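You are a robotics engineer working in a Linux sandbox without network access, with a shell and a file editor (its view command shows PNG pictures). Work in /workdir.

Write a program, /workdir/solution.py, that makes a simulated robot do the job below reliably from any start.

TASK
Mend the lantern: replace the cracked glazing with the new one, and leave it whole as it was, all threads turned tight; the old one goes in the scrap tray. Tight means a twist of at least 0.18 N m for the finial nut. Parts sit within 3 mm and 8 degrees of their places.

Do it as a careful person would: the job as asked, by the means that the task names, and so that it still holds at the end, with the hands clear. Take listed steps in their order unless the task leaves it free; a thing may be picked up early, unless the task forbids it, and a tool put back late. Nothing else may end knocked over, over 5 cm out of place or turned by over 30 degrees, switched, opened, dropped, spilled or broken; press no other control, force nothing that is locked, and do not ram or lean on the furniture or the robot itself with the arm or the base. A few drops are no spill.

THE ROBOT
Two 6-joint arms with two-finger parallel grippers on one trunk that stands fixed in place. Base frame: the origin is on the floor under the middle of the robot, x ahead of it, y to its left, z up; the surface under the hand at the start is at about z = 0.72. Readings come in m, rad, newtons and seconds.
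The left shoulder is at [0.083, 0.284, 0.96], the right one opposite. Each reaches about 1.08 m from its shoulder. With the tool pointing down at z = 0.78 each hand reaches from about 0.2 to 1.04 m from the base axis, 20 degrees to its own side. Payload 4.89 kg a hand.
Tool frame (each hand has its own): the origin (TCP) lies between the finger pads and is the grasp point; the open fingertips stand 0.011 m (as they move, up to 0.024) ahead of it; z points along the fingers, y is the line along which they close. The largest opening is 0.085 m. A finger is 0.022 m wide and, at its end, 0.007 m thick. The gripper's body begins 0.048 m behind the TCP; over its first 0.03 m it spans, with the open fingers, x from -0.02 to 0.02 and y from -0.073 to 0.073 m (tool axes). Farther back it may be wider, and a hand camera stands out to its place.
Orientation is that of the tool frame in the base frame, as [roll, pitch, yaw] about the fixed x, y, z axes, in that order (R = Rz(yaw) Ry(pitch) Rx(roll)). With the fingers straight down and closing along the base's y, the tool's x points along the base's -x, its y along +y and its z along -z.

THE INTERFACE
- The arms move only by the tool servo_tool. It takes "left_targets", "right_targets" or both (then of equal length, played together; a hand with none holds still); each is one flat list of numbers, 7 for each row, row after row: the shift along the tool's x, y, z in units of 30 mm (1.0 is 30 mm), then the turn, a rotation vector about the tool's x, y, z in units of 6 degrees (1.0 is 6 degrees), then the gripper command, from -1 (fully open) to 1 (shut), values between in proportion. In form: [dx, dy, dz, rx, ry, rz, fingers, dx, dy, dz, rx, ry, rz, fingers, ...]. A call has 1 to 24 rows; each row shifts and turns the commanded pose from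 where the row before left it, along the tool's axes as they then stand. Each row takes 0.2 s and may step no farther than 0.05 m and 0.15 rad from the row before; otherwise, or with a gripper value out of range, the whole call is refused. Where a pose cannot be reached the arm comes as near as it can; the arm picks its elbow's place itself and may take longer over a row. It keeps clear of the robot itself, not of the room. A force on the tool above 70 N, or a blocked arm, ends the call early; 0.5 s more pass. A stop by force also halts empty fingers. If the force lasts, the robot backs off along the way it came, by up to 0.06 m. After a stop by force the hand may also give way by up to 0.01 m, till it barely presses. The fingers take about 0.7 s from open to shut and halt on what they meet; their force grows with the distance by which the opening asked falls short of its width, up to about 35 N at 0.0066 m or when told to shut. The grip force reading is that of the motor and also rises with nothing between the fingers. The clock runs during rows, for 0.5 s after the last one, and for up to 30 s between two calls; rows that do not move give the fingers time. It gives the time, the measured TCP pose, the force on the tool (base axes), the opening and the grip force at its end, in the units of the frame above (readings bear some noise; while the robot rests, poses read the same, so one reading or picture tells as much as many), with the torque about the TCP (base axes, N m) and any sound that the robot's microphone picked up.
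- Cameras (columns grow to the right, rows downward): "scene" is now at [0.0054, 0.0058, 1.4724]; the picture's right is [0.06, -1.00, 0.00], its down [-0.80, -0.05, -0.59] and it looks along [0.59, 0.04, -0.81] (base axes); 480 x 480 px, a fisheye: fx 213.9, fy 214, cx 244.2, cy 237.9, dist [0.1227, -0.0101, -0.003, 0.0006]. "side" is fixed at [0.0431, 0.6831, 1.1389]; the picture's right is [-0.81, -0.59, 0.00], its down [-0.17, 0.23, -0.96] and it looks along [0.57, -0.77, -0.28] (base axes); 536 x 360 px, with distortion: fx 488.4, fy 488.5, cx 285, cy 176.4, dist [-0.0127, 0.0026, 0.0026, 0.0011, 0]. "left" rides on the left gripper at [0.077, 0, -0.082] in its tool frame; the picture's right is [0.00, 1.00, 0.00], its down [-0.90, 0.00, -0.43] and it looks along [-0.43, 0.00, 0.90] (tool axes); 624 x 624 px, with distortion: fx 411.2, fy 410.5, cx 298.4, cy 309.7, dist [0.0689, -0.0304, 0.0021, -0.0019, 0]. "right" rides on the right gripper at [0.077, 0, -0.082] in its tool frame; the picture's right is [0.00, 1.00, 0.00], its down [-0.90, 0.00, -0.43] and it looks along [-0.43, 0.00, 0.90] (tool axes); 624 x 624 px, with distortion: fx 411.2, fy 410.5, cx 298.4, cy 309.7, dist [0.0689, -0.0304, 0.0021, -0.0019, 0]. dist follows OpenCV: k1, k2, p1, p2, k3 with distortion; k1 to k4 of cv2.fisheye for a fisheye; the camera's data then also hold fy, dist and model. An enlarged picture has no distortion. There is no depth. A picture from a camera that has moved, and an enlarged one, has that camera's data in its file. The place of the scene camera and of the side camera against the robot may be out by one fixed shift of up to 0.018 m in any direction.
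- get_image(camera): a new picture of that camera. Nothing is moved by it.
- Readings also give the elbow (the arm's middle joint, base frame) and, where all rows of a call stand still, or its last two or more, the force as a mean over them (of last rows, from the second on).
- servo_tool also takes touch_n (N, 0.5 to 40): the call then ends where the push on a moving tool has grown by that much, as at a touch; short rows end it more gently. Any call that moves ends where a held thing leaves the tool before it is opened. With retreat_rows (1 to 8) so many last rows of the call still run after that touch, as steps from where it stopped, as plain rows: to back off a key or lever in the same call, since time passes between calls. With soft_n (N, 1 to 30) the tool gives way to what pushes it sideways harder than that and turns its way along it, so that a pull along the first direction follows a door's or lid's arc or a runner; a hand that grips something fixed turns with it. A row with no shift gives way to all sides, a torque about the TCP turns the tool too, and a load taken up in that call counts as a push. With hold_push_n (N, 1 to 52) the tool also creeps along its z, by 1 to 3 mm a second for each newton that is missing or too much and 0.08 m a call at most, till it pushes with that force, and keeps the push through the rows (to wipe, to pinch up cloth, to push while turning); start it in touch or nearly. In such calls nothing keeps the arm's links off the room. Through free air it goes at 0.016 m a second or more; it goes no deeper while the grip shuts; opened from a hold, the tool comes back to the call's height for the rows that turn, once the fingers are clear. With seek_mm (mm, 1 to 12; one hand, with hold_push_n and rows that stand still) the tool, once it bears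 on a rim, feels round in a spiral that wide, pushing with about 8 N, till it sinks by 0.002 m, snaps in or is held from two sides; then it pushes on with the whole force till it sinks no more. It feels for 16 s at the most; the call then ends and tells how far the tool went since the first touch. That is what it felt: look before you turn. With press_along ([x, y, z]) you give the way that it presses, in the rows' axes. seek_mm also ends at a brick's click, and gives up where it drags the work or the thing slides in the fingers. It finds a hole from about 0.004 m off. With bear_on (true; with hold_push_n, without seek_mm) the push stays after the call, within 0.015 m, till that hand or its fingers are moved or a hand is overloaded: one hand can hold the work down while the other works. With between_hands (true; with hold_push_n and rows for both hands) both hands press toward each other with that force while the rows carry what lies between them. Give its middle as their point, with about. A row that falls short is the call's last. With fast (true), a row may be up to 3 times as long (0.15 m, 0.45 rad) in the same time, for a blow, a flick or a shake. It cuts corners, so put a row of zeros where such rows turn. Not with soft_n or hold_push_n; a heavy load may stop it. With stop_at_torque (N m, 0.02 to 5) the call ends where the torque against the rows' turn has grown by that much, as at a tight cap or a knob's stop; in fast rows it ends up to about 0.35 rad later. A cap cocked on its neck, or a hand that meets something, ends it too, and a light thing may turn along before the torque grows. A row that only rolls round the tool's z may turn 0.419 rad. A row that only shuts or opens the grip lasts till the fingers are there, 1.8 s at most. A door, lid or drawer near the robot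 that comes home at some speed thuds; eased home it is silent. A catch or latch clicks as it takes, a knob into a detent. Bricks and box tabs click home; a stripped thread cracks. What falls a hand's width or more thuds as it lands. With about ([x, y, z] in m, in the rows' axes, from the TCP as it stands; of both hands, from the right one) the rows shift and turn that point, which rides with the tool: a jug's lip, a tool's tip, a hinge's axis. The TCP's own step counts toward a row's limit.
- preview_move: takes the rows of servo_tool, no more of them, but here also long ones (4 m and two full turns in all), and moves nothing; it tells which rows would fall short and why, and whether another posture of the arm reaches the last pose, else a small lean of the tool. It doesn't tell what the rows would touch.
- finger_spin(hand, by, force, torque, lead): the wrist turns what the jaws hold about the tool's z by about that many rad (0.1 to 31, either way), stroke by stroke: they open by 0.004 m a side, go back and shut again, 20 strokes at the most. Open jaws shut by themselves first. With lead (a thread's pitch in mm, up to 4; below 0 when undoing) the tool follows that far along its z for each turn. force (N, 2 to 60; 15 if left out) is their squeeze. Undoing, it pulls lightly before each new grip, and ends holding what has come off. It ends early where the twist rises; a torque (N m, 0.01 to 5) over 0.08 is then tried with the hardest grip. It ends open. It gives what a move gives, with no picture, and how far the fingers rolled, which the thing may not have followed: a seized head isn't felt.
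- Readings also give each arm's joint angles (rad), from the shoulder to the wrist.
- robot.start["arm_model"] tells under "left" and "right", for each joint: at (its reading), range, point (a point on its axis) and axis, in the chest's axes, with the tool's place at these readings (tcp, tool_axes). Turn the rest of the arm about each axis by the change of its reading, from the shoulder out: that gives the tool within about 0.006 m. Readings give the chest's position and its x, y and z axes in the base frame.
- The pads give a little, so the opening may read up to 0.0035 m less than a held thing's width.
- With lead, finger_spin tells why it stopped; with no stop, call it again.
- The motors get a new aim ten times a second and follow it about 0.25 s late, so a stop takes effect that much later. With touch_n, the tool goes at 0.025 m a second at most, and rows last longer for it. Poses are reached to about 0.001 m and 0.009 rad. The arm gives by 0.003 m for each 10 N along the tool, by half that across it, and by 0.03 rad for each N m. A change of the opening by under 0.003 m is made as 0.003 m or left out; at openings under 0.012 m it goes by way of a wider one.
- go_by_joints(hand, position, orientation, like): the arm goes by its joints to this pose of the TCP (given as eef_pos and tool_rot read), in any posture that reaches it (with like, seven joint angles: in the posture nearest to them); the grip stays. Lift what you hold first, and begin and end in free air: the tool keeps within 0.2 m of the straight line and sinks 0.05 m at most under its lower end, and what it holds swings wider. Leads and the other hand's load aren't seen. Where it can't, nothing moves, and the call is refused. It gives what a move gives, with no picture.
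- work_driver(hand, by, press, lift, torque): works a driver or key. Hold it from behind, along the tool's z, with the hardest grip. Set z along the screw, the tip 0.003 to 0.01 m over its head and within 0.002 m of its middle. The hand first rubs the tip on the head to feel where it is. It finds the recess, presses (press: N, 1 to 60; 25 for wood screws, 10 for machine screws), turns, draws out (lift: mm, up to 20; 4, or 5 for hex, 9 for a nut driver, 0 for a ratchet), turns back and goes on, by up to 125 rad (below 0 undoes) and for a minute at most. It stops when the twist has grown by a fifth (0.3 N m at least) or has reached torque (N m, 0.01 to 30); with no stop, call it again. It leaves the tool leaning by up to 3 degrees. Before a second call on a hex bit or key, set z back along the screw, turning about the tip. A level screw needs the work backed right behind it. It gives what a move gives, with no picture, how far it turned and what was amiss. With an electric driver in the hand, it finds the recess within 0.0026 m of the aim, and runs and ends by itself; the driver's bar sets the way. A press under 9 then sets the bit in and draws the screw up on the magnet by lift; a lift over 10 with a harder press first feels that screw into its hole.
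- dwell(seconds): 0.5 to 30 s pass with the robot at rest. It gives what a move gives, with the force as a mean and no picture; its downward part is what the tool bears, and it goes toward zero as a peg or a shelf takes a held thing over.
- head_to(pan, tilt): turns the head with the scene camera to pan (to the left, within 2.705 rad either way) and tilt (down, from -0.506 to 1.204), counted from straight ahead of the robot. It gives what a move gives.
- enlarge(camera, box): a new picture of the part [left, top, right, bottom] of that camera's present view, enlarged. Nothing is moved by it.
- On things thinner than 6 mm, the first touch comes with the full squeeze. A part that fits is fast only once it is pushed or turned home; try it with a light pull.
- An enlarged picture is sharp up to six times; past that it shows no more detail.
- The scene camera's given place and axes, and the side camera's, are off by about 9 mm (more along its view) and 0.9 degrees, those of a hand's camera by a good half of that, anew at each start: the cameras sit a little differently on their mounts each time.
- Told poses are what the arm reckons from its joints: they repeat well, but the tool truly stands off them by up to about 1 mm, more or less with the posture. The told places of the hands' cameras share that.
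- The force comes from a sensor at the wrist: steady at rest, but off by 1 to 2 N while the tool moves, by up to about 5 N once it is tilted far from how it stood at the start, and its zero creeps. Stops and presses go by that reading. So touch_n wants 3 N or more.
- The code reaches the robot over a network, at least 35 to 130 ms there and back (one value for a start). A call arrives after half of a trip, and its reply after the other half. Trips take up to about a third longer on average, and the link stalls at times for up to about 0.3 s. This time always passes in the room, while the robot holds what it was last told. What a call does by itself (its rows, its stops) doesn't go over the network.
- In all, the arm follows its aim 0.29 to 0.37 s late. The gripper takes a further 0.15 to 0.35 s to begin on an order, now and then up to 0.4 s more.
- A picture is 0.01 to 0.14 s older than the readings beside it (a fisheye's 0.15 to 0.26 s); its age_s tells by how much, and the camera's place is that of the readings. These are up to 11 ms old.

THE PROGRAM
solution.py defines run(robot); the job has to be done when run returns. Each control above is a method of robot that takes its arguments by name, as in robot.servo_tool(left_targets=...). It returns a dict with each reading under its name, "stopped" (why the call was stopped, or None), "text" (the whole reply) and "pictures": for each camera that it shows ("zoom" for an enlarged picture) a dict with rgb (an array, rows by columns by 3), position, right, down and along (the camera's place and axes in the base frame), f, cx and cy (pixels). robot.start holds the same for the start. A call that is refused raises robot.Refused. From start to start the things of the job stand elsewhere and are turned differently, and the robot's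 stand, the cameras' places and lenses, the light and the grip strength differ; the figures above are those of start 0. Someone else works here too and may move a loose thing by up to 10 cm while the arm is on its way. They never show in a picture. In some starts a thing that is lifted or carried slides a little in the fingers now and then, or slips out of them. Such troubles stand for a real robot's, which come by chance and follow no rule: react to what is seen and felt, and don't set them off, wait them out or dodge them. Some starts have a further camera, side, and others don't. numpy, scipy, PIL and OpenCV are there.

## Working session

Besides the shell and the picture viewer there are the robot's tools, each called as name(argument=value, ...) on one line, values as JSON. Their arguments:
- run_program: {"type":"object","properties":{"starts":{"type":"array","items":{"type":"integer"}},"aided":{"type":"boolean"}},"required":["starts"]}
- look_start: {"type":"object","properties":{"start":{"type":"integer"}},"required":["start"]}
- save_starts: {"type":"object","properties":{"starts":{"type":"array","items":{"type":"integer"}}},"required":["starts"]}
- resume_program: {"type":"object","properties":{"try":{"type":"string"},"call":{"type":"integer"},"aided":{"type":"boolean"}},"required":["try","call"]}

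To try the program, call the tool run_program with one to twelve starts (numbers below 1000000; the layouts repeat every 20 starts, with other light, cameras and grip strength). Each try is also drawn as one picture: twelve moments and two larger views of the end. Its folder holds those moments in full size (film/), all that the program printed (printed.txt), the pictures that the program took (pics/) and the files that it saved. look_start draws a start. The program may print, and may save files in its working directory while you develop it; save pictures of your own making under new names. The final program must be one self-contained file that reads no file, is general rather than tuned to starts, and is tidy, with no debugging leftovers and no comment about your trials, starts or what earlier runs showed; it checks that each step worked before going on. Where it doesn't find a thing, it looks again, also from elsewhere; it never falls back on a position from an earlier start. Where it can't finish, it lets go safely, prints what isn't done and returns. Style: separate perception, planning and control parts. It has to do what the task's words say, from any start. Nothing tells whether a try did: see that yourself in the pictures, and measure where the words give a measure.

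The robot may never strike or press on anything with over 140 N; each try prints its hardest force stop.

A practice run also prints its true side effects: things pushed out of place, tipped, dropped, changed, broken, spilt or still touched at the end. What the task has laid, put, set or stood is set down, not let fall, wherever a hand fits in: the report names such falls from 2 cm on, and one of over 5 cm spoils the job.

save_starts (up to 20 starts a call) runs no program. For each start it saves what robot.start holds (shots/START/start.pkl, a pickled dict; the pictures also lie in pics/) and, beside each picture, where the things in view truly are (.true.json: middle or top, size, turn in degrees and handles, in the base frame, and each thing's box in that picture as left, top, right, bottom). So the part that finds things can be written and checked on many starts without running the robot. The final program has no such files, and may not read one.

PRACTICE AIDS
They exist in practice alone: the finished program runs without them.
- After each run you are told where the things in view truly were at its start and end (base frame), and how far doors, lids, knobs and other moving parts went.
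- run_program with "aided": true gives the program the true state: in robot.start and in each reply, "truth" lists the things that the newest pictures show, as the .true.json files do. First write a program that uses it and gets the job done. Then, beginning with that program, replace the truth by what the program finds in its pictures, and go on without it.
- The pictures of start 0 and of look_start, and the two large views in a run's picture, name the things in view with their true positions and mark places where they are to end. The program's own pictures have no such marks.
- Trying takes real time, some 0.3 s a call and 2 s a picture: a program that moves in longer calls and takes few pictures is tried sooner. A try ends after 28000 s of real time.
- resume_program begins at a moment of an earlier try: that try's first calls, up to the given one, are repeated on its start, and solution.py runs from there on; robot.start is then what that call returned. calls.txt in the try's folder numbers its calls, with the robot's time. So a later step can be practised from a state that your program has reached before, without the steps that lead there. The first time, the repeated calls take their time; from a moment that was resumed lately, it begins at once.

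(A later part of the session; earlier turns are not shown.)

run_program(starts=[200,203,205,206,207,208,209,210], aided=true)

```text
start 200: the program ran to its end; ended at 1052 s after 792 calls; force stops 0; side effects: lantern roof was dropped, not set down; picture: runs/021_start200/film.png
truly, at the start (base frame, m): new glazing middle [0.504, 0.278, 0.757], turned 34.0 degrees; lantern roof middle [0.49, 0.05, 0.846], turned -90.0 degrees; finial nut middle [0.49, 0.05, 0.874], turned -90.0 degrees; cracked glazing middle [0.49, 0.05, 0.811], turned -90.0 degrees; lantern scrap top [0.49, -0.115, 0.733], turned -90.0 degrees; scrap tray middle [0.49, -0.115, 0.74], turned -90.0 degrees; lantern foot middle [0.49, 0.05, 0.799], turned -90.0 degrees; stern lantern board middle [0.54, 0.05, 0.724], turned -90.0 degrees; stern lantern leaflet middle [0.818, 0.104, 0.853], turned -86.0 degrees
truly, at the end (base frame, m): new glazing middle [0.504, 0.278, 0.757], turned 34.0 degrees; lantern roof middle [0.342, -0.149, 0.733], turned -30.0 degrees; finial nut middle [0.586, -0.062, 0.744], turned -65.0 degrees; cracked glazing middle [0.49, 0.05, 0.811], turned -90.0 degrees; lantern scrap top [0.492, -0.185, 0.733], turned -109.0 degrees; scrap tray middle [0.492, -0.185, 0.74], turned -109.0 degrees; lantern foot middle [0.49, 0.05, 0.799], turned -90.0 degrees; stern lantern board middle [0.54, 0.05, 0.724], turned -90.0 degrees
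EXP  roof at [ 108.4 -130.    21.3] lean 26 err [0.3 0.5 1.3] tilt 26
EXP  recovered in 120 s
EXP  roof at [129.2 -88.7  17.2] lean 8 err [-0.2 -0.5  2.2] tilt 8
EXP  recovered in 79 s
EXP  roof at [-28.4 -83.1  15.1] lean 173 err [-0.7  0.3  1.1] tilt 174
Trouble: the roof slipped out of the fingers.
Trouble: the roof slipped out of the fingers.
EXP  recovered in 391 s
EXP  roof at [  30.4 -149.3   12.9] lean 179 err [ 0.2  1.  -0.1] tilt 180
EXP  recovered in 226 s

start 203: the program ran to its end; ended at 1540 s after 1058 calls; force stops 0; side effects: lantern roof was dropped, not set down; picture: runs/021_start203/film.png
truly, at the start (base frame, m): new glazing middle [0.555, 0.016, 0.757], turned 178.0 degrees; lantern roof middle [0.54, -0.1, 0.846], turned -90.0 degrees; finial nut middle [0.54, -0.1, 0.874], turned -90.0 degrees; cracked glazing middle [0.54, -0.1, 0.811], turned -90.0 degrees; lantern scrap top [0.54, -0.265, 0.733], turned -90.0 degrees; lantern foot middle [0.54, -0.1, 0.799], turned -90.0 degrees; stern lantern board middle [0.59, -0.1, 0.724], turned -90.0 degrees; scrap tray middle [0.54, -0.265, 0.74], turned -90.0 degrees
truly, at the end (base frame, m): new glazing middle [0.555, 0.016, 0.757], turned 178.0 degrees; lantern roof middle [0.552, -0.298, 0.742], turned 30.0 degrees; finial nut middle [0.658, 0.025, 0.744], turned 62.0 degrees; cracked glazing middle [0.54, -0.1, 0.811], turned -90.0 degrees; lantern scrap top [0.419, -0.274, 0.73], turned -25.0 degrees; scrap tray middle [0.418, -0.274, 0.736], turned -25.0 degrees; lantern foot middle [0.54, -0.1, 0.799], turned -90.0 degrees; stern lantern board middle [0.59, -0.1, 0.724], turned -90.0 degrees; stern lantern leaflet middle [0.869, -0.178, 0.853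], turned -96.0 degrees
EXP  roof at [109.2  72.   13.2] lean 180 err [-0.4  0.6  0.2] tilt 180
Trouble: the roof sticks.
Trouble: the roof slipped out of the fingers.
EXP  recovered in 320 s
EXP  roof at [220.7  24.6  13. ] lean 34 err [0.5 0.3 1. ] tilt 34
Trouble: the roof slipped out of the fingers.
Trouble: the roof slipped out of the fingers.
EXP  recovered in 440 s
EXP  roof at [211.4  18.    2. ] lean 179 err [ 0.2  1.8 -2. ] tilt 180
Trouble: the right arm was stopped on its way.
Trouble: the roof slipped out of the fingers.
EXP  recovered in 240 s
EXP  roof at [ 11.4 -91.6  12.7] lean 179 err [ 0.   1.2 -0.3] tilt 180
EXP  recovered in 292 s

start 205: the program ran to its end; ended at 1027 s after 792 calls; force stops 0; side effects: none; picture: runs/021_start205/film.png
truly, at the start (base frame, m): new glazing middle [0.689, 0.259, 0.757], turned 131.0 degrees; lantern roof middle [0.69, 0.05, 0.846], turned -90.0 degrees; finial nut middle [0.69, 0.05, 0.874], turned -90.0 degrees; cracked glazing middle [0.69, 0.05, 0.811], turned -90.0 degrees; lantern scrap top [0.69, -0.115, 0.733], turned -90.0 degrees; scrap tray middle [0.69, -0.115, 0.74], turned -90.0 degrees; lantern foot middle [0.69, 0.05, 0.799], turned -90.0 degrees
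truly, at the end (base frame, m): new glazing middle [0.689, 0.259, 0.757], turned 131.0 degrees; lantern roof middle [0.832, 0.123, 0.742], turned 84.0 degrees; finial nut middle [0.542, -0.209, 0.735], turned -15.0 degrees; cracked glazing middle [0.69, 0.05, 0.811], turned -90.0 degrees; lantern scrap top [0.678, -0.121, 0.733], turned -87.0 degrees; lantern foot middle [0.69, 0.05, 0.799], turned -90.0 degrees; scrap tray middle [0.678, -0.121, 0.74], turned -87.0 degrees; stern lantern board middle [0.74, 0.05, 0.724], turned -90.0 degrees; stern lantern leaflet middle [1.011, 0.011, 0.853], turned -93.0 degrees
Trouble: the finial nut slipped out of the fingers.
EXP  roof at [  66.  -127.7   15.2] lean 161 err [ 0.7 -0.  -0.8] tilt 161
EXP  recovered in 228 s
Trouble: the roof is not to be found.
EXP  roof at [19.1  0.1 18.1] lean 1 err [-122.3  -73.3    5.1] tilt 180
Trouble: the roof is not to be found.
Trouble: the roof is not to be found.
Trouble: the roof is not to be found.
Trouble: the roof is not to be found.
Trouble: the roof is not to be found.
EXP  FAILED Trouble(Trouble('the roof is not to be found'))

start 206: the program ran to its end; ended at 1114 s after 974 calls; force stops 0; side effects: lantern roof was dropped, not set down; picture: runs/021_start206/film.png
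truly, at the start (base frame, m): new glazing middle [0.692, 0.25, 0.757], turned 126.0 degrees; lantern roof middle [0.69, 0.05, 0.846], turned -90.0 degrees; finial nut middle [0.69, 0.05, 0.874], turned -90.0 degrees; cracked glazing middle [0.69, 0.05, 0.811], turned -90.0 degrees; lantern scrap top [0.69, -0.115, 0.733], turned -90.0 degrees; scrap tray middle [0.69, -0.115, 0.74], turned -90.0 degrees; lantern foot middle [0.69, 0.05, 0.799], turned -90.0 degrees; stern lantern board middle [0.74, 0.05, 0.724], turned -90.0 degrees
truly, at the end (base frame, m): new glazing middle [0.692, 0.25, 0.757], turned 126.0 degrees; lantern roof middle [0.893, 0.045, 0.734], turned 91.0 degrees; finial nut middle [0.54, -0.208, 0.735], turned -15.0 degrees; cracked glazing middle [0.69, 0.05, 0.811], turned -90.0 degrees; lantern scrap top [0.694, -0.16, 0.733], turned -101.0 degrees; scrap tray middle [0.694, -0.16, 0.74], turned -101.0 degrees; lantern foot middle [0.69, 0.05, 0.799], turned -90.0 degrees; stern lantern board middle [0.74, 0.05, 0.724], turned -90.0 degrees
EXP  roof at [156.5 -64.8  13.3] lean 180 err [-0.1 -0.3  0.3] tilt 180
EXP  recovered in 170 s
EXP  roof at [  13.4 -229.3   17.6] lean 179 err [-0.2 -0.5  0.6] tilt 180
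Trouble: the roof slipped out of the fingers.
Trouble: the fingers did not get round the roof.
EXP  recovered in 483 s
EXP  roof at [203.7  -5.    3.5] lean 3 err [ 0.3 -0.4 -1.5] tilt 3
Trouble: a place is out of the left arm's reach.
Trouble: a place is out of the left arm's reach.
Trouble: a place is out of the left arm's reach.
Trouble: a place is out of the left arm's reach.
Trouble: a place is out of the left arm's reach.
Trouble: a place is out of the left arm's reach.
EXP  FAILED Trouble(Trouble("a place is out of the left arm's reach"))

start 207: the program ran to its end; ended at 1074 s after 742 calls; force stops 0; side effects: lantern roof was dropped, not set down; picture: runs/021_start207/film.png
truly, at the start (base frame, m): new glazing middle [0.523, 0.047, 0.757], turned 160.0 degrees; lantern roof middle [0.49, -0.1, 0.846], turned -90.0 degrees; finial nut middle [0.49, -0.1, 0.874], turned -90.0 degrees; cracked glazing middle [0.49, -0.1, 0.811], turned -90.0 degrees; lantern scrap top [0.49, -0.265, 0.733], turned -90.0 degrees; scrap tray middle [0.49, -0.265, 0.74], turned -90.0 degrees; lantern foot middle [0.49, -0.1, 0.799], turned -90.0 degrees; stern lantern leaflet middle [0.808, -0.024, 0.853], turned -91.0 degrees; stern lantern board middle [0.54, -0.1, 0.724], turned -90.0 degrees
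truly, at the end (base frame, m): new glazing middle [0.523, 0.047, 0.757], turned 160.0 degrees; lantern roof middle [0.582, -0.278, 0.742], turned -60.0 degrees; finial nut middle [0.615, -0.188, 0.744], turned -1.0 degrees; cracked glazing middle [0.491, -0.1, 0.811], turned -90.0 degrees; lantern scrap top [0.46, -0.335, 0.733], turned -89.0 degrees; scrap tray middle [0.46, -0.335, 0.74], turned -89.0 degrees; stern lantern board middle [0.54, -0.1, 0.724], turned -90.0 degrees; lantern foot middle [0.491, -0.1, 0.799], turned -90.0 degrees; stern lantern leaflet middle [0.808, -0.024, 0.853], turned -91.0 degrees
EXP  roof at [  81.8 -137.7   12.4] lean 180 err [-0.5  0.8 -0.6] tilt 180
Trouble: the roof slipped out of the fingers.
Trouble: the roof slipped out of the fingers.
EXP  recovered in 424 s
EXP  roof at [130.6 -49.1  12.6] lean 180 err [ 0.2  0.4 -0.4] tilt 180
EXP  recovered in 183 s
EXP  roof at [ 86.8 -74.2  13. ] lean 0 err [-0.2  0.3  0. ] tilt 0
EXP  recovered in 82 s
EXP  roof at [ 100.9 -116.8   16.3] lean 10 err [-0.2 -0.2  0.3] tilt 10
EXP  recovered in 130 s

start 208: the program ran to its end; ended at 804 s after 568 calls; force stops 0; side effects: none; picture: runs/021_start208/film.png
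truly, at the start (base frame, m): new glazing middle [0.589, 0.135, 0.757], turned -23.0 degrees; lantern roof middle [0.64, -0.1, 0.846], turned -90.0 degrees; finial nut middle [0.64, -0.1, 0.874], turned -90.0 degrees; cracked glazing middle [0.64, -0.1, 0.811], turned -90.0 degrees; lantern scrap top [0.64, -0.265, 0.733], turned -90.0 degrees; scrap tray middle [0.64, -0.265, 0.74], turned -90.0 degrees; lantern foot middle [0.64, -0.1, 0.799], turned -90.0 degrees
truly, at the end (base frame, m): new glazing middle [0.589, 0.135, 0.757], turned -23.0 degrees; lantern roof middle [0.489, -0.358, 0.733], turned -90.0 degrees; finial nut middle [0.672, 0.061, 0.744], turned -15.0 degrees; cracked glazing middle [0.749, -0.199, 0.757], turned -150.0 degrees; lantern scrap top [0.641, -0.301, 0.733], turned -92.0 degrees; stern lantern board middle [0.69, -0.1, 0.724], turned -90.0 degrees; lantern foot middle [0.641, -0.101, 0.799], turned -90.0 degrees; scrap tray middle [0.641, -0.301, 0.74], turned -92.0 degrees; stern lantern leaflet middle [0.967, -0.164, 0.853], turned -90.0 degrees
EXP  cracked glazing at [148.2 -58.4  25.2] lean 90 err [ 0.8 -0.2  0.2] tilt 90
EXP  recovered in 123 s
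EXP  cracked glazing at [ 157.5 -125.4   24.3] lean 90 err [ 1.1 -0.1 -0.7] tilt 90
EXP  recovered in 126 s
EXP  cracked glazing at [153.9   8.2  24.2] lean 90 err [ 0.6 -0.5 -0.8] tilt 90
EXP  recovered in 128 s
EXP  cracked glazing at [-103.6  153.5   15.6] lean 90 err [ 1.3 -0.2 -0.4] tilt 90
EXP  recovered in 132 s

start 209: the program ran to its end; ended at 719 s after 698 calls; force stops 0; side effects: lantern cracked was dropped, not set down; picture: runs/021_start209/film.png
truly, at the start (base frame, m): new glazing middle [0.524, 0.158, 0.757], turned -118.0 degrees; lantern roof middle [0.49, 0.05, 0.846], turned -90.0 degrees; finial nut middle [0.49, 0.05, 0.874], turned -90.0 degrees; cracked glazing middle [0.49, 0.05, 0.811], turned -90.0 degrees; lantern scrap top [0.49, -0.115, 0.733], turned -90.0 degrees; stern lantern leaflet middle [0.803, 0.023, 0.853], turned -86.0 degrees; scrap tray middle [0.49, -0.115, 0.74], turned -90.0 degrees; stern lantern board middle [0.54, 0.05, 0.724], turned -90.0 degrees; lantern foot middle [0.49, 0.05, 0.799], turned -90.0 degrees
truly, at the end (base frame, m): new glazing middle [0.535, 0.162, 0.757], turned -123.0 degrees; lantern roof middle [0.363, -0.189, 0.733], turned -90.0 degrees; finial nut middle [0.603, -0.149, 0.744], turned -45.0 degrees; cracked glazing middle [0.693, -0.081, 0.745], turned -174.0 degrees; lantern scrap top [0.49, -0.114, 0.733], turned -90.0 degrees; stern lantern leaflet middle [0.803, 0.023, 0.853], turned -86.0 degrees; scrap tray middle [0.49, -0.114, 0.74], turned -90.0 degrees; stern lantern board middle [0.541, 0.05, 0.724], turned -90.0 degrees; lantern foot middle [0.492, 0.05, 0.799], turned -90.0 degrees
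EXP  cracked glazing at [ 193.9 -143.4   24.2] lean 12 err [ 1.6 -0.8  0.2] tilt 12
EXP  recovered in 70 s
EXP  cracked glazing at [-16.3 176.1  24.6] lean 90 err [ 1.3  0.9 -0.4] tilt 90
EXP  recovered in 119 s
EXP  cracked glazing at [ 204.  -147.8   16.5] lean 90 err [ 1.8 -0.3  0.5] tilt 90
EXP  push cracked glazing [698.1 -98.  744.8] lean 90.0 yaw 4.3
EXP  push cracked glazing [694.8 -81.5 744.6] lean 90.0 yaw 6.3
Trouble: the hand has no room at the cracked glazing.
EXP  push cracked glazing [694.7 -81.4 744.9] lean 90.1 yaw 6.3
Trouble: the hand has no room at the cracked glazing.
EXP  push cracked glazing [694.8 -81.4 744.7] lean 90.1 yaw 6.3
Trouble: the hand has no room at the cracked glazing.
EXP  push cracked glazing [694.8 -81.2 744.7] lean 90.1 yaw 6.3
Trouble: the hand has no room at the cracked glazing.
EXP  push cracked glazing [694.6 -81.3 744.8] lean 90.1 yaw 6.3
Trouble: the hand has no room at the cracked glazing.
EXP  push cracked glazing [694.7 -81.5 744.6] lean 90.0 yaw 6.3
Trouble: the hand has no room at the cracked glazing.
EXP  FAILED Trouble(Trouble('the hand has no room at the cracked glazing'))

start 210: the program ran to its end; ended at 954 s after 714 calls; force stops 0; side effects: none; picture: runs/021_start210/film.png
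truly, at the start (base frame, m): new glazing middle [0.425, 0.118, 0.757], turned -143.0 degrees; lantern roof middle [0.49, -0.05, 0.846], turned -90.0 degrees; finial nut middle [0.49, -0.05, 0.874], turned -90.0 degrees; cracked glazing middle [0.49, -0.05, 0.811], turned -90.0 degrees; lantern scrap top [0.49, -0.215, 0.733], turned -90.0 degrees; stern lantern leaflet middle [0.795, -0.093, 0.853], turned -95.0 degrees; scrap tray middle [0.49, -0.215, 0.74], turned -90.0 degrees
truly, at the end (base frame, m): new glazing middle [0.367, 0.142, 0.748], turned -116.0 degrees; lantern roof middle [0.341, -0.147, 0.748], turned -119.0 degrees; finial nut middle [0.596, -0.245, 0.744], turned -13.0 degrees; cracked glazing middle [0.602, -0.147, 0.757], turned 30.0 degrees; lantern scrap top [0.483, -0.241, 0.733], turned -91.0 degrees; stern lantern board middle [0.54, -0.05, 0.724], turned -90.0 degrees; lantern foot middle [0.49, -0.05, 0.799], turned -90.0 degrees; scrap tray middle [0.483, -0.241, 0.74], turned -91.0 degrees; stern lantern leaflet middle [0.795, -0.093, 0.853], turned -95.0 degrees
Trouble: the roof slipped out of the fingers.
Trouble: the roof slipped out of the fingers.
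EXP  cracked glazing at [ -84.6 -332.6   15.9] lean 90 err [-0.5  1.3 -0.1] tilt 90
EXP  recovered in 118 s
EXP  cracked glazing at [-95.1 446.6  16.7] lean 90 err [0.1 0.6 0.7] tilt 90
EXP  recovered in 183 s
EXP  cracked glazing at [ 61.6 -92.9  28.1] lean 0 err [-0.1  1.8  0.1] tilt 180
EXP  recovered in 34 s
EXP  cracked glazing at [-39.7 212.7  24.9] lean 90 err [ 0.6  0.7 -0.1] tilt 90
EXP  recovered in 124 s
```

```bash
cd /workdir && ls && wc -l src/*.py && cat mk.sh && ls runs | tail -12 && cat src/1_geometry.py
```

```text
dev
mk.sh
pics
runs
shots
solution.py
src
start0
v
  275 src/1_geometry.py
  351 src/2_perception.py
  337 src/3_planning.py
  228 src/4_control.py
  483 src/5_job.py
 1674 total
#!/bin/bash
cd /workdir
cat src/[1-5]_*.py > solution.py
[ -n "$1" ] && cat dev/harness.py >> solution.py
[ -n "$2" ] && cat "$2" >> solution.py
python3 -c "import ast;exec(open('solution.py').read())" && wc -l solution.py
019_start203
019_start204
019_start205
020_start203
021_start200
021_start203
021_start205
021_start206
021_start207
021_start208
021_start209
021_start210
"""Mend the lantern: swap its cracked glazing for the new one and close it up again.

The nut and the roof are taken off and put aside, the cracked glazing goes into the scrap tray,
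the new glazing, the roof and the nut go on, and the nut is turned tight.

The file has five parts: models, perception, planning, control and the job that joins them.
Lengths are in metres and angles in radians, save for the profiles of the shapes (millimetres).
"""
import functools
import itertools
from collections import namedtuple
from dataclasses import dataclass

import cv2
import numpy as np
from scipy.optimize import least_squares
from scipy.spatial.distance import cdist
from scipy.spatial.transform import Rotation


class Trouble(Exception):
    """A step did not work out."""


class Dropped(Trouble):
    """The held thing is no longer between the fingers."""

    def __init__(self, thing):
        super().__init__(f"the {thing.name} slipped out of the fingers")
        self.thing = thing


# ==================================================================================================
# Models: poses, the things of the job and the hand
# ==================================================================================================

X, Y, Z = np.eye(3)
FINGERS_DOWN = np.diag([-1.0, 1.0, -1.0])
TABLE_HEIGHT = 0.72
MAT_THICKNESS = 0.009
WIDEST_OPENING = 0.0853


def turn(vector):
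    """The rotation matrix of a rotation vector."""
    return cv2.Rodrigues(np.asarray(vector, float))[0]


def turn_vector(matrix):
    return Rotation.from_matrix(matrix).as_rotvec()


def tipping(axis):
    """The rotation vector that tips the vertical onto a unit axis by the shortest way."""
    hinge = np.cross(Z, axis)
    sine = np.linalg.norm(hinge)
    return (hinge / sine if sine > 1e-9 else X) * np.arctan2(sine, axis[2])


def wrap(angle, period=2 * np.pi):
    return (angle + period / 2) % period - period / 2


class Pose:
    """A place p and an orientation R. Calling it maps points from its frame to the outer one."""

    def __init__(self, p=(0, 0, 0), R=np.eye(3)):
        self.p, self.R = np.array(p, float), np.array(R, float)

    def __call__(self, points):
        return np.asarray(points) @ self.R.T + self.p

    def __matmul__(self, other):
        return Pose(self(other.p), self.R @ other.R)

    def inverse(self):
        return Pose(-self.R.T @ self.p, self.R.T)

    def shifted(self, shift):
        return Pose(self.p + shift, self.R)

    def at_height(self, z):
        return Pose([*self.p[:2], z], self.R)

    def spun(self, angle):
        """This pose turned about its own z axis."""
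        return Pose(self.p, self.R @ turn(angle * Z))

    def nudged(self, change):
        """This pose after a shift and a turn (six numbers) along the outer axes."""
        return Pose(self.p + change[:3], turn(change[3:]) @ self.R)

    def levelled(self):
        """This pose with its z axis set plumb, up or down."""
        return Pose(self.p, turn(-tipping(np.copysign(1, self.R[2, 2]) * self.axis)) @ self.R)

    def backed(self, distance):
        """This pose drawn back along its own z axis."""
        return self.shifted(-distance * self.axis)

    @property
    def axis(self):
        return self.R[:, 2]

    @property
    def lean(self):
        return np.arccos(np.clip(self.R[2, 2], -1, 1))

    @property
    def yaw(self):
        level = self.levelled().R
        return np.arctan2(level[1, 0], level[0, 0])


def hand_pose(place, yaw=0.0, tilt=(0, 0, 0)):
    """A tool pose with the fingers down, turned about the vertical and then tilted."""
    return Pose(place, turn(tilt) @ turn(yaw * Z) @ FINGERS_DOWN)


def normals_of(quads):
    normals = np.cross(quads[:, 2] - quads[:, 0], quads[:, 3] - quads[:, 1])
    return normals / np.linalg.norm(normals, axis=1, keepdims=True)


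class Shape:
    """Solids round one axis. Each is (sides, profile), a profile a list of (apothem, height).

    Solids of up to six sides show their upright edges; the others look round. A warp stretches
    and shears the whole. Brass shows on the faces that keep within a distance of the axis.
    """

    def __init__(self, solids, middle=0.0, warp=np.eye(3), brass_within=0.035):
        self.solids = [(sides, [(r, z - middle) for r, z in profile]) for sides, profile in solids]
        vertices, faces, edges = [], [], []
        for sides, profile in self.solids:
            angles = np.pi / 2 + np.pi / sides * (1 + 2 * np.arange(sides))
            ring = np.stack([np.cos(angles), np.sin(angles)], 1) / np.cos(np.pi / sides)
            vertex0, face0, bands = len(vertices), len(faces), len(profile) - 1
            vertices += [(*(r * corner), z) for r, z in profile for corner in ring]
            for band, k in itertools.product(range(bands), range(sides)):
                a, b = vertex0 + band * sides + k, vertex0 + band * sides + (k + 1) % sides
                face = len(faces)
                faces.append((a, b, b + sides, a + sides))
                if profile[band][0] > 0:
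                    edges.append((a, b, face, face0 + (band - 1) % bands * sides + k, True))
                if profile[band][1] != profile[band + 1][1]:
                    beside = face0 + band * sides + (k - 1) % sides
                    edges.append((a, a + sides, face, beside, sides <= 6))
        self.vertices = np.array(vertices) @ np.transpose(warp) / 1000
        self.quads = self.vertices[np.array(faces)]
        self.brass = self.quads[abs(self.quads[..., :2]).max((1, 2)) < brass_within]
        self.normals = normals_of(self.quads)
        self.edges = np.array(edges, int)
        self.radius = np.linalg.norm(self.vertices, axis=1).max()
        self.points = self.along(self.edges, self.lengths(self.vertices, self.edges) / 0.006 + 1)[0]

    @staticmethod
    def lengths(ends, edges):
        return np.linalg.norm(ends[edges[:, 1]] - ends[edges[:, 0]], axis=1)

    def along(self, edges, counts):
        """Points spread along edges, so many to each, and the edge of each point."""
        counts = np.round(counts).astype(int)
        edge = np.repeat(np.arange(len(edges)), counts)
        share = (np.arange(len(edge)) - (np.cumsum(counts) - counts)[edge] + 0.5) / counts[edge]
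        start, end = self.vertices[edges[edge, 0]], self.vertices[edges[edge, 1]]
        return start + (end - start) * share[:, None], edge

    def facing(self, eye):
        """Which faces are turned toward an eye that is given in the shape's frame."""
        return np.einsum("ij,ij->i", self.normals, eye - self.quads[:, 0]) > 0

    def depth(self, orientation=np.eye(3)):
        """How far the shape reaches below its middle, upright or turned so."""
        return -(self.vertices @ orientation[2]).min()


@dataclass(frozen=True, eq=False)
class Thing:
    """A thing of the job. Its frame lies in its middle, with two flat sides facing along y."""

    name: str
    shape: Shape
    folds: int                  # how many turns about its axis look alike
    reversible: bool = False    # whether it is the same upside down
    width: float = 0.0          # across the sides that the fingers take
    waist: float = 0.0          # the height of those sides' middle over its own
    hold: float = 0.0           # how far over its middle the TCP lies in a grip from above
    layer: int = 0              # how many parts lie under it on the lantern
    seat: float = 0.0           # the height of its middle over the foot's on the lantern
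    entry: float = 0.0          # how far over its seat it may first meet the lantern

    @property
    def period(self):
        return 2 * np.pi / self.folds


FOOT_SHAPE = Shape([
    (4, [(0, 0), (57.6, 0), (57.6, 14.4), (44, 14.4), (44, 17.7), (0, 17.7)]),
    (6, [(0, 44), (14, 44), (27.1, 51), (27.1, 54), (21, 54), (21, 59), (0, 59)]),
    (16, [(0, 59), (7, 59), (7, 84.2), (2.85, 84.2), (2.85, 140), (0, 140)])], 70)
GLAZING_SHAPE = Shape([(6, [(21.2, 0), (25, 0), (25, 56), (21.2, 56), (21.2, 0)])], 28)
ROOF_SHAPE = Shape([
    (6, [(0, 0), (21, 0), (21, 6), (28, 6), (28, 14.9), (24.2, 14.9), (19.9, 21.9), (10.25, 26),
         (0, 26)])], 13)
NUT_SHAPE = Shape([
    (12, [(0, 14), (3.25, 14), (3.25, 0), (7.9, 0), (7.9, 3.1), (12.56, 3.1), (12.56, 12), (4.8, 17),
          (6.7, 20), (1.45, 30), (0, 30)])], 15)
TRAY_SHAPE = Shape([(4, [(0, 0), (55, 0), (55, 21), (51.5, 21), (51.5, 4), (0, 4)])], 11)
LEAFLET_SHAPE = Shape([(4, [(0, 0), (1, 0), (1, 265), (0, 265)])],
                      warp=[(1, 0, 0.58), (0, 210, 0), (0, 0, 1)], brass_within=np.inf)

FOOT = Thing("lantern", FOOT_SHAPE, 2)
TRAY = Thing("scrap tray", TRAY_SHAPE, 4)
OLD_GLAZING, NEW_GLAZING = (
    Thing(name, GLAZING_SHAPE, 6, reversible=True, width=0.050, hold=0.022, seat=0.012, entry=0.006)
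    for name in ("cracked glazing", "new glazing"))
ROOF = Thing("roof", ROOF_SHAPE, 6, width=0.056, waist=-0.0025, hold=0.011,
             layer=1, seat=0.047, entry=0.036)
NUT = Thing("finial nut", NUT_SHAPE, 12, width=0.0253, waist=-0.0075, hold=0.012,
            layer=2, seat=0.075, entry=0.010)

TRAY_WIDTH, TRAY_FLOOR = 0.11, 0.004
THREAD_PITCH = 0.001
THREAD_LENGTH = 0.006
CUBE = Shape([(4, [(0, -1000), (1000, -1000), (1000, 1000), (0, 1000)])])


@functools.lru_cache(None)
def lantern_shape(parts):
    """The foot with these parts on their seats, in the foot's frame."""
    return Shape([(sides, [(r, z + 1000 * thing.seat) for r, z in profile])
                  for thing in (FOOT, *parts) for sides, profile in thing.shape.solids])


def finger_tip(opening):
    """How far the fingertips stand ahead of the TCP."""
    return np.sqrt(0.05715 ** 2 - (opening / 2 - 0.005) ** 2) - 0.0321


def gripper_boxes(opening):
    """Palm, fingers and knuckles as boxes (middle, half size) in the tool frame."""
    tip = finger_tip(opening)
    boxes = [((0, 0, -0.063), (0.02, 0.05, 0.015)), ((0, 0, -0.09), (0.036, 0.045, 0.012))]
    for side in (-1, 1):
        boxes.append(((0, side * (opening / 2 + 0.0035), tip - 0.009), (0.0115, 0.0045, 0.009)))
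        boxes.append(((0, side * (opening / 2 + 0.006), tip - 0.03), (0.0115, 0.007, 0.012)))
        boxes.append(((0, side * (opening / 2 + 0.025), tip - 0.06), (0.017, 0.024, 0.032)))
    return np.array(boxes)


def hand_boxes(opening):
    """The gripper's boxes with the camera, the bulge opposite to it and the wrist's last link."""
    behind = [((0.068, 0, -0.11), (0.028, 0.022, 0.032)),
              ((-0.044, 0, -0.11), (0.016, 0.025, 0.03)),
              ((0, 0, -0.2), (0.05, 0.05, 0.1))]
    return np.concatenate([gripper_boxes(opening), behind])


def hand_corners(opening):
    boxes, signs = hand_boxes(opening), list(itertools.product((-1, 1), repeat=3))
    return (boxes[:, :1] + boxes[:, 1:] * signs).reshape(-1, 3)


def wrist_points(tool, base):
    """The middles of the wrist's joints and a point of the forearm, for an arm at this base."""
    centre, side = tool(-0.242 * Z), np.sign(base[1])
    span = (centre - base) * [1, 1, 0]
    distance = np.linalg.norm(span)
    outward = turn(side * np.arcsin(min(0.134 / distance, 1)) * Z) @ span / distance
    aside = np.cross(Z, outward)
    link = np.cross(tool.axis, aside)
    joint = centre - 0.1 * link / np.linalg.norm(link)
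    forearm = joint + 0.127 * side * aside
    return np.array([centre, joint, forearm, forearm + 0.07 * (Z - outward)])
```

```bash
cd /workdir && cat src/2_perception.py
```

```text
# ==================================================================================================
# Perception: colours tell where to look, edges tell how a thing stands
# ==================================================================================================

Matches = namedtuple("Matches", "points normals pixels weights")
GOOD_FIT, SURE_FIT = 0.55, 0.75

# How far a fit may stray from its first guess: three shifts and three turns along the base axes.
STANDING = (0.005, 0.005, 0.003, 0.002, 0.002, 0.05)
LOOSE = (0.005, 0.005, 0.005, 0.05, 0.05, 0.1)
SNUG = (0.001, 0.001, 0.001, 0.02, 0.02, 0.05)


class Fit(namedtuple("Fit", "pose quality")):
    """A pose with the share of the shape's outline that lies on edges of the picture."""

    def pose_if_good(self):
        return self.pose if self.quality > GOOD_FIT else None


class View:
    """A picture without distortion, with its camera and, for a hand camera, the hand in it."""

    def __init__(self, picture, mount_error=Pose(), tool=None, opening=0.0):
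        self.rgb, self.focal = picture["rgb"], picture["f"]
        self.centre = np.array([picture["cx"], picture["cy"]])
        self.size = np.array(self.rgb.shape[1::-1])
        axes = np.array([picture["right"], picture["down"], picture["along"]]).T
        self.told = Pose(picture["position"], Rotation.from_matrix(axes).as_matrix())
        self.camera = self.told @ mount_error
        self.tones = cv2.GaussianBlur(np.log(self.rgb.astype(np.float32) + 25), (0, 0), 0.8)
        self.hand = np.zeros((0, 4, 3))
        if tool is not None:
            quads = tool(np.concatenate([CUBE.quads * half + middle
                                         for middle, half in gripper_boxes(opening)]))
            toward = np.einsum("ij,ij->i", normals_of(quads), self.camera.p - quads[:, 0]) > 0
            self.hand = quads[toward]

    def project(self, points, camera=None):
        camera = camera or self.camera
        local = (points - camera.p) @ camera.R
        return self.centre + self.focal * local[..., :2] / np.maximum(local[..., 2:], 1e-3)

    def on_level(self, pixels, height):
        """Where the rays of these pixels meet a level plane."""
        flat = (np.atleast_2d(pixels) - self.centre) / self.focal
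        rays = np.column_stack([flat, np.ones(len(flat))]) @ self.camera.R.T
        return self.camera.p + rays * (height - self.camera.p[2]) / np.minimum(rays[:, 2:], -0.05)

    def colour(self, name):
        """The mask of a colour, judged against the greys of the picture."""
        tones = np.log(cv2.GaussianBlur(self.rgb.astype(np.float32), (0, 0), 1.2) + 10)
        warm, yellow = tones[..., 0] - tones[..., 1], tones[..., 1] - tones[..., 2]
        bright = tones[..., 1] > np.percentile(tones[..., 1], 60)
        grey = bright & (np.hypot(warm, yellow) < 0.4) & (warm + yellow > -0.1)
        if grey.any():
            warm, yellow = warm - np.median(warm[grey]), yellow - np.median(yellow[grey])
        masks = {"blue": warm + yellow < -0.25,
                 "brass": (yellow > 0.42) & (warm < 0.62 * yellow),
                 "red": (warm > 0.6) & (yellow < 0.4 * warm)}
        return masks[name].astype(np.uint8)

    def brass_of(self, placed):
        """The mask of the pixels that the brass of these (shape, pose) pairs takes up."""
        mask = np.zeros(self.rgb.shape[:2], np.uint8)
        for shape, pose in placed:
            for quad in np.clip(self.project(pose(shape.brass)), -9999, 9999):
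                cv2.fillConvexPoly(mask, np.round(quad).astype(np.int32), 1)
        return cv2.dilate(mask, np.ones((7, 7), np.uint8))

    def hidden(self, points, quads):
        """Which points lie behind one of these faces."""
        quads, rays = quads - self.camera.p, points - self.camera.p
        walls = np.cross(quads, np.roll(quads, -1, 1))
        within = (rays @ walls.reshape(-1, 3).T <= 1e-15).reshape(len(rays), len(quads), 4).all(2)
        normals = normals_of(quads)
        behind = np.einsum("ij,ij->i", normals, quads[:, 0]) - rays @ normals.T > 2e-4
        return (within & behind).any(1)

    def outline(self, shape, pose, others, spacing=7):
        """Points on the edges of a shape that show, and the edges' normals in the picture."""
        front = shape.facing(pose.inverse()(self.camera.p))
        one, other = front[shape.edges[:, 2]], front[shape.edges[:, 3]]
        edges = shape.edges[(one != other) | (one & other & (shape.edges[:, 4] > 0))]
        ends = self.project(pose(shape.vertices))
        lengths = shape.lengths(ends, edges)
        points, edge = shape.along(edges, np.minimum(lengths / spacing, 60))
        runs = (ends[edges[edge, 1]] - ends[edges[edge, 0]]) / lengths[edge, None]
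        points = pose(points)
        pixels = self.project(points)
        shown = ((pixels > 4) & (pixels < self.size - 5)).all(1)
        screens = [where(what.quads[what.facing(where.inverse()(self.camera.p))])
                   for what, where in [(shape, pose), *others]]
        shown[shown] = ~self.hidden(points[shown], np.concatenate([self.hand, *screens]))
        return points[shown], runs[shown, ::-1] * [1, -1]

    def match(self, points, normals, reach):
        """For each outline point the likeliest edge of the picture within so many pixels."""
        pixels, steps = self.project(points), np.arange(-reach - 2, reach + 3)
        across = steps[None, :, None, None] * normals[:, None, None]
        along = np.array([-2.5, 0, 2.5])[:, None] * (normals[:, ::-1] * [1, -1])[:, None, None]
        grid = (pixels[:, None, None] + across + along).reshape(len(points), -1, 2)
        samples = cv2.remap(self.tones, grid.astype(np.float32), None, cv2.INTER_LINEAR,
                            borderMode=cv2.BORDER_REPLICATE)
        profiles = samples.reshape(len(points), len(steps), 3, 3).mean(2)
        slope = np.linalg.norm(profiles[:, 2:] - profiles[:, :-2], axis=2)
        before, here, after, steps = slope[:, :-2], slope[:, 1:-1], slope[:, 2:], steps[2:-2]
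        merit = ((here >= before) & (here > after)) * here / (here + 0.15)
        best = np.arange(len(points)), (merit * np.exp(-(steps / reach) ** 2)).argmax(1)
        bend = np.minimum(before[best] - 2 * here[best] + after[best], -1e-6)
        offsets = steps[best[1]] + np.clip(0.5 * (before[best] - after[best]) / bend, -0.5, 0.5)
        weights = (merit[best] > 0) * np.clip((here[best] - 0.03) / 0.12, 0, 1)
        return Matches(points, normals, pixels + offsets[:, None] * normals, weights)

    def edge_field(self, blur):
        """The edges' strength and (doubled) direction, blurred, and the field's pixel size."""
        cell = max(1, int(blur / 1.5))
        tones = cv2.resize(self.tones, None, fx=1 / cell, fy=1 / cell, interpolation=cv2.INTER_AREA)
        dx, dy = (cv2.Sobel(tones, cv2.CV_32F, *order, scale=0.25) for order in ((1, 0), (0, 1)))
        xx, yy, xy = (dx * dx).sum(2), (dy * dy).sum(2), (dx * dy).sum(2)
        field = np.dstack([xx - yy, 2 * xy]) / (xx + yy + 0.04)[..., None]
        return cv2.GaussianBlur(field, (0, 0), 0.6 * blur / cell), cell


def search(view, shape, guesses, span, step, others):
    """The guessed poses, each at its best shift within the span, the likeliest first."""
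    blur = 0.7 * step * view.focal / np.linalg.norm(guesses[0].p - view.camera.p)
    field, cell = view.edge_field(max(blur, 1.0))
    ranges = [step * np.arange(-round(limit / step), round(limit / step) + 1) for limit in span]
    shifts = np.stack(np.meshgrid(*ranges), -1).reshape(-1, 3)
    ranking = []
    for guess in guesses:
        points, normals = view.outline(shape, guess, others, spacing=10)
        if len(points) < 8:
            continue
        points, normals = points[::len(points) // 120 + 1], normals[::len(points) // 120 + 1]
        doubled = np.column_stack([normals[:, 0] ** 2 - normals[:, 1] ** 2, 2 * normals.prod(1)])
        pixels = (view.project(points + shifts[:, None]) + 0.5) / cell - 0.5
        found = cv2.remap(field, pixels.astype(np.float32), None, cv2.INTER_LINEAR)
        scores = found.reshape(len(shifts), -1) @ doubled.ravel() / len(points)
        ranking.append((scores.max(), guess.shifted(shifts[scores.argmax()])))
    return [pose for _, pose in sorted(ranking, key=lambda entry: -entry[0])]


def refine(view, shape, pose, slack, others):
    """Pull a pose onto the picture's edges."""
    stiffness, moved = np.array(slack) ** -2.0, np.zeros(6)
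    for reach in (10, 7, 5, 3, 2, 2):
        points, normals = view.outline(shape, pose, others)
        if len(points) < 15:
            return Fit(pose, 0.0)
        matches, pixels = view.match(points, normals, reach), view.project(points)
        errors = ((matches.pixels - pixels) * normals).sum(1)
        motions = [unit[:3] + np.cross(unit[3:], points - pose.p) for unit in np.eye(6)]
        slopes = np.column_stack([((view.project(points + 1e-5 * motion) - pixels) * normals).sum(1)
                                  for motion in motions]) * 1e5
        change = np.zeros(6)
        for _ in range(6):
            trust = matches.weights / (1 + ((errors - slopes @ change) / (0.3 * reach)) ** 2) ** 2 / 4
            change = np.linalg.solve(slopes.T @ (slopes * trust[:, None]) + np.diag(stiffness),
                                     slopes.T @ (trust * errors) - stiffness * moved)
        pose, moved = pose.nudged(change), moved + change
    return Fit(pose, np.mean(matches.weights * (abs(errors - slopes @ change) < 1.2)))


def best_fit(fits):
    return max(fits, key=lambda fit: fit.quality, default=Fit(None, 0.0))


def fit_shape(view, shape, guesses, span, step, slack, others=(), keep=3):
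    """The best fit of a shape near any of the guessed poses; others may hide parts of it."""
    ranking = search(view, shape, guesses, span, step, others)
    return best_fit(refine(view, shape, pose, slack, others) for pose in ranking[:keep])


def calibrate(views, shape, guess):
    """The error of a hand camera's told mount and a shape's pose, from views of that shape."""
    evidence = []
    for view in views:
        fit = fit_shape(view, shape, [guess], (0.016,) * 3, 0.002, (0.005,) * 3 + (0.02,) * 3)
        if fit.quality > GOOD_FIT:
            matches = view.match(*view.outline(shape, fit.pose, ()), 2)
            evidence.append((view, fit.pose.inverse()(matches.points), matches))
    if len(evidence) < len(views) - 1:
        raise Trouble("the lantern did not show well enough to calibrate the camera")

    def errors(changes):
        mount_error, pose = Pose().nudged(changes[:6]), guess.nudged(changes[6:])
        misses = [((view.project(pose(points), view.told @ mount_error) - matches.pixels)
                   * matches.normals).sum(1) * matches.weights for view, points, matches in evidence]
        return np.concatenate([*misses, tipping(pose.axis)[:2] / 0.001])

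    changes = least_squares(errors, np.zeros(12), loss="soft_l1", f_scale=0.5, x_scale=0.01).x
    if np.median(abs(errors(changes))) > 1.0:
        raise Trouble("the views of the lantern do not agree")
    return Pose().nudged(changes[:6]), guess.nudged(changes[6:]).levelled()


def blobs(mask, gap):
    """The outlines of a mask's patches, the largest first; gaps of so many pixels are closed."""
    closed = cv2.morphologyEx(mask, cv2.MORPH_CLOSE, np.ones((gap, gap), np.uint8))
    outlines, _ = cv2.findContours(closed, cv2.RETR_EXTERNAL, cv2.CHAIN_APPROX_SIMPLE)
    return sorted((cv2.convexHull(line) for line in outlines), key=cv2.contourArea, reverse=True)


def rectangle(view, hull, height):
    """The level rectangle that an outline shows, as its pose and half its size."""
    rim = view.on_level(hull[:, 0], height)[:, :2].astype(np.float32)
    corners = cv2.boxPoints(cv2.minAreaRect(rim)).astype(float)
    ahead, aside = sorted(np.diff(corners[:3], axis=0), key=lambda side: abs(side[1]))
    yaw = wrap(np.arctan2(ahead[1], ahead[0]), np.pi)
    return Pose([*corners.mean(0), height], turn(yaw * Z)), np.linalg.norm([ahead, aside], axis=1) / 2


def find_mat(view, height):
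    """The blue mat that the work lies on, as its pose and half its size, or None."""
    work = view.colour("brass") | view.colour("red")
    for hull in blobs(view.colour("blue"), 5)[:4]:
        inside = cv2.fillConvexPoly(np.zeros_like(work), hull, 1)
        whole = (hull > 0).all() and (hull < view.size - 1).all()
        if whole and inside.sum() > 0.01 * inside.size and work[inside > 0].mean() > 0.01:
            return rectangle(view, hull, height)
    return None


def find_tray(view, floor, known):
    """The pose of the red tray, or None. Brass is left out because it mirrors the red."""
    for hull in blobs(view.colour("red") & (1 - view.brass_of(known)), 5)[:2]:
        pose, half = rectangle(view, hull, floor + TRAY_SHAPE.depth())
        if abs(2 * half - TRAY_WIDTH).max() < 0.02:
            return pose
    return None


def find_leaflet(view, mat, mat_half):
    """The likeliest pose of the foot of the leaflet, which leans back behind the mat."""
    foot = mat @ Pose([mat_half[0] + 0.05, 0, -MAT_THICKNESS])
    guesses = [foot.spun(angle) for angle in np.arange(-0.1, 0.11, 0.02)]
    return fit_shape(view, LEAFLET_SHAPE, guesses, (0.024, 0.13, 0), 0.003, STANDING, keep=5).pose


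def find_brass(view, height, known):
    """Places at a height that show brass for which no known thing accounts."""
    hulls = blobs(view.colour("brass") & (1 - view.brass_of(known)), 9)
    return [view.on_level((hull.min(0) + hull.max(0)) / 2, height)[0]
            for hull in hulls if cv2.contourArea(hull) > 25]


def follow(view, thing, shape, pose, others):
    """Fit a thing that should still be about where it was."""
    if thing is FOOT:
        guesses, slack = [pose.levelled().spun(angle) for angle in (-0.06, 0, 0.06)], STANDING
    else:
        guesses, slack = [pose.spun(angle) for angle in (-0.17, 0, 0.17)], LOOSE
    return fit_shape(view, shape, guesses, (0.012, 0.012, 0.006), 0.002, slack, others)


def attitudes(thing, lean, step):
    """Orientations of a thing with its axis at this lean, about a step apart."""
    ways = max(1, round(2 * np.pi * np.sin(lean) / step))
    spins = max(1, round(thing.period / step))
    for way, spin in itertools.product(range(ways), range(spins)):
        hinge = turn(2 * np.pi * way / ways * Z) @ X
        yield turn(lean * hinge) @ turn(thing.period * spin / spins * Z)


def recognise(view, thing, shape, place, others):
    """Fit a thing that stands upright within a few centimetres of a place."""
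    guesses = [Pose(place, R) for R in attitudes(thing, 0, 0.13)]
    span = (0.045, 0.045, 0.012) if thing is FOOT else (0.03, 0.03, 0.009)
    rough = search(view, shape, guesses, span, 0.003, others)[:3]
    return best_fit(follow(view, thing, shape, pose, others) for pose in rough)


def fallen_guesses(thing, spot, floor, view):
    """Poses of a part that rests on this floor on the ray to a spot, in groups of one lean."""
    for lean in np.radians(np.arange(0, 91 if thing.reversible else 181, 15)):
        yield [Pose(view.on_level(view.project(spot), floor + thing.shape.depth(R))[0], R)
               for R in attitudes(thing, lean, 0.26)]


def perched_guesses(thing, seat):
    """Poses of a part that is on its seat or above it, in groups of one lean and height."""
    for lean, height in itertools.product(np.radians([0, 15, 30]), (0.006, 0.024, 0.042)):
        yield [Pose(seat + height * Z, R) for R in attitudes(thing, lean, 0.26)]


def recognise_tipped(views, thing, guesses_for, others):
    """Fit a part that may lean or lie. What one view suggests is judged by all of them."""
    jogs = [np.r_[0, 0, 0, jog] for jog in itertools.product((-0.09, 0, 0.09), repeat=3)]
    suggestions = []
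    for view in views:
        rough = [pose for group in guesses_for(view)
                 for pose in search(view, thing.shape, group, (0.018, 0.018, 0.009), 0.003, others)[:2]]
        fits = [fit_shape(view, thing.shape, [pose.nudged(jog) for jog in jogs], (0.006,) * 3,
                          0.0015, LOOSE, others, keep=1) for pose in rough]
        suggestions += sorted(fits, key=lambda fit: -fit.quality)[:3]
    return best_fit(agreement(views, thing.shape, fit.pose, others)
                    for fit in suggestions if fit.pose)


def agreement(views, shape, pose, others):
    """Fit a pose to one view after the other, twice over, and rate it by the second round."""
    fits = [Fit(pose, 0.0)]
    for view in 2 * views:
        fit = fit_shape(view, shape, [fits[-1].pose], (0.003,) * 3, 0.001, SNUG, others)
        fits.append(fit if fit.pose else Fit(fits[-1].pose, 0.0))
    return Fit(fits[-1].pose, np.mean([fit.quality for fit in fits[-len(views):]]))


class HandCamera:
    """The camera on one arm. Until it is calibrated its mount is taken as told."""

    def __init__(self, robot, arm):
        self.robot, self.arm = robot, arm
        self.mount_error, self.calibrated = Pose(), False
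        self.whole = View(robot.get_image(camera=arm.side)["pictures"][arm.side])
        self.mount = arm.tool.inverse() @ self.whole.told

    def look(self, at=None, radius=0.0):
        """A view of all that the camera sees, or enlarged round a point."""
        box = np.r_[0, 0, self.whole.size]
        if at is not None:
            camera = self.arm.tool @ self.mount @ self.mount_error
            half = self.whole.focal * radius / max(camera.inverse()(at)[2], 0.05)
            half = np.clip(half, self.whole.size.min() / 12, self.whole.size.min() / 2)
            middle = np.clip(self.whole.project(at, camera), half, self.whole.size - half)
            box = np.r_[middle - half, middle + half]
        reply = self.robot.enlarge(camera=self.arm.side, box=[int(edge) for edge in box])
        return View(reply["pictures"]["zoom"], self.mount_error, self.arm.tool, self.arm.opening)

    def measure_hold(self, thing, expected):
        """The pose of a held thing in the tool frame, or None. It may have slid or pivoted."""
        tool = self.arm.tool
        view = self.look(tool(expected.p), thing.shape.radius + 0.018)
        for pivots, slide in (((0,), 0.008), (np.arange(-0.6, 0.61, 0.1), 0.018)):
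            guesses = [tool @ Pose(expected.p, turn(pivot * Y) @ expected.R).spun(spin)
                       for pivot in pivots for spin in (0, thing.period / 2)]
            fit = fit_shape(view, thing.shape, guesses, (slide, slide, slide), slide / 8, LOOSE)
            if fit.quality > GOOD_FIT:
                return tool.inverse() @ fit.pose
        return None


def scene_view(robot, pan, tilt):
    """The middle of the scene camera's view with the head turned so."""
    robot.head_to(pan=pan, tilt=tilt)
    robot.dwell(seconds=0.5)
    return View(robot.enlarge(camera="scene", box=[125, 120, 365, 360])["pictures"]["zoom"])
```

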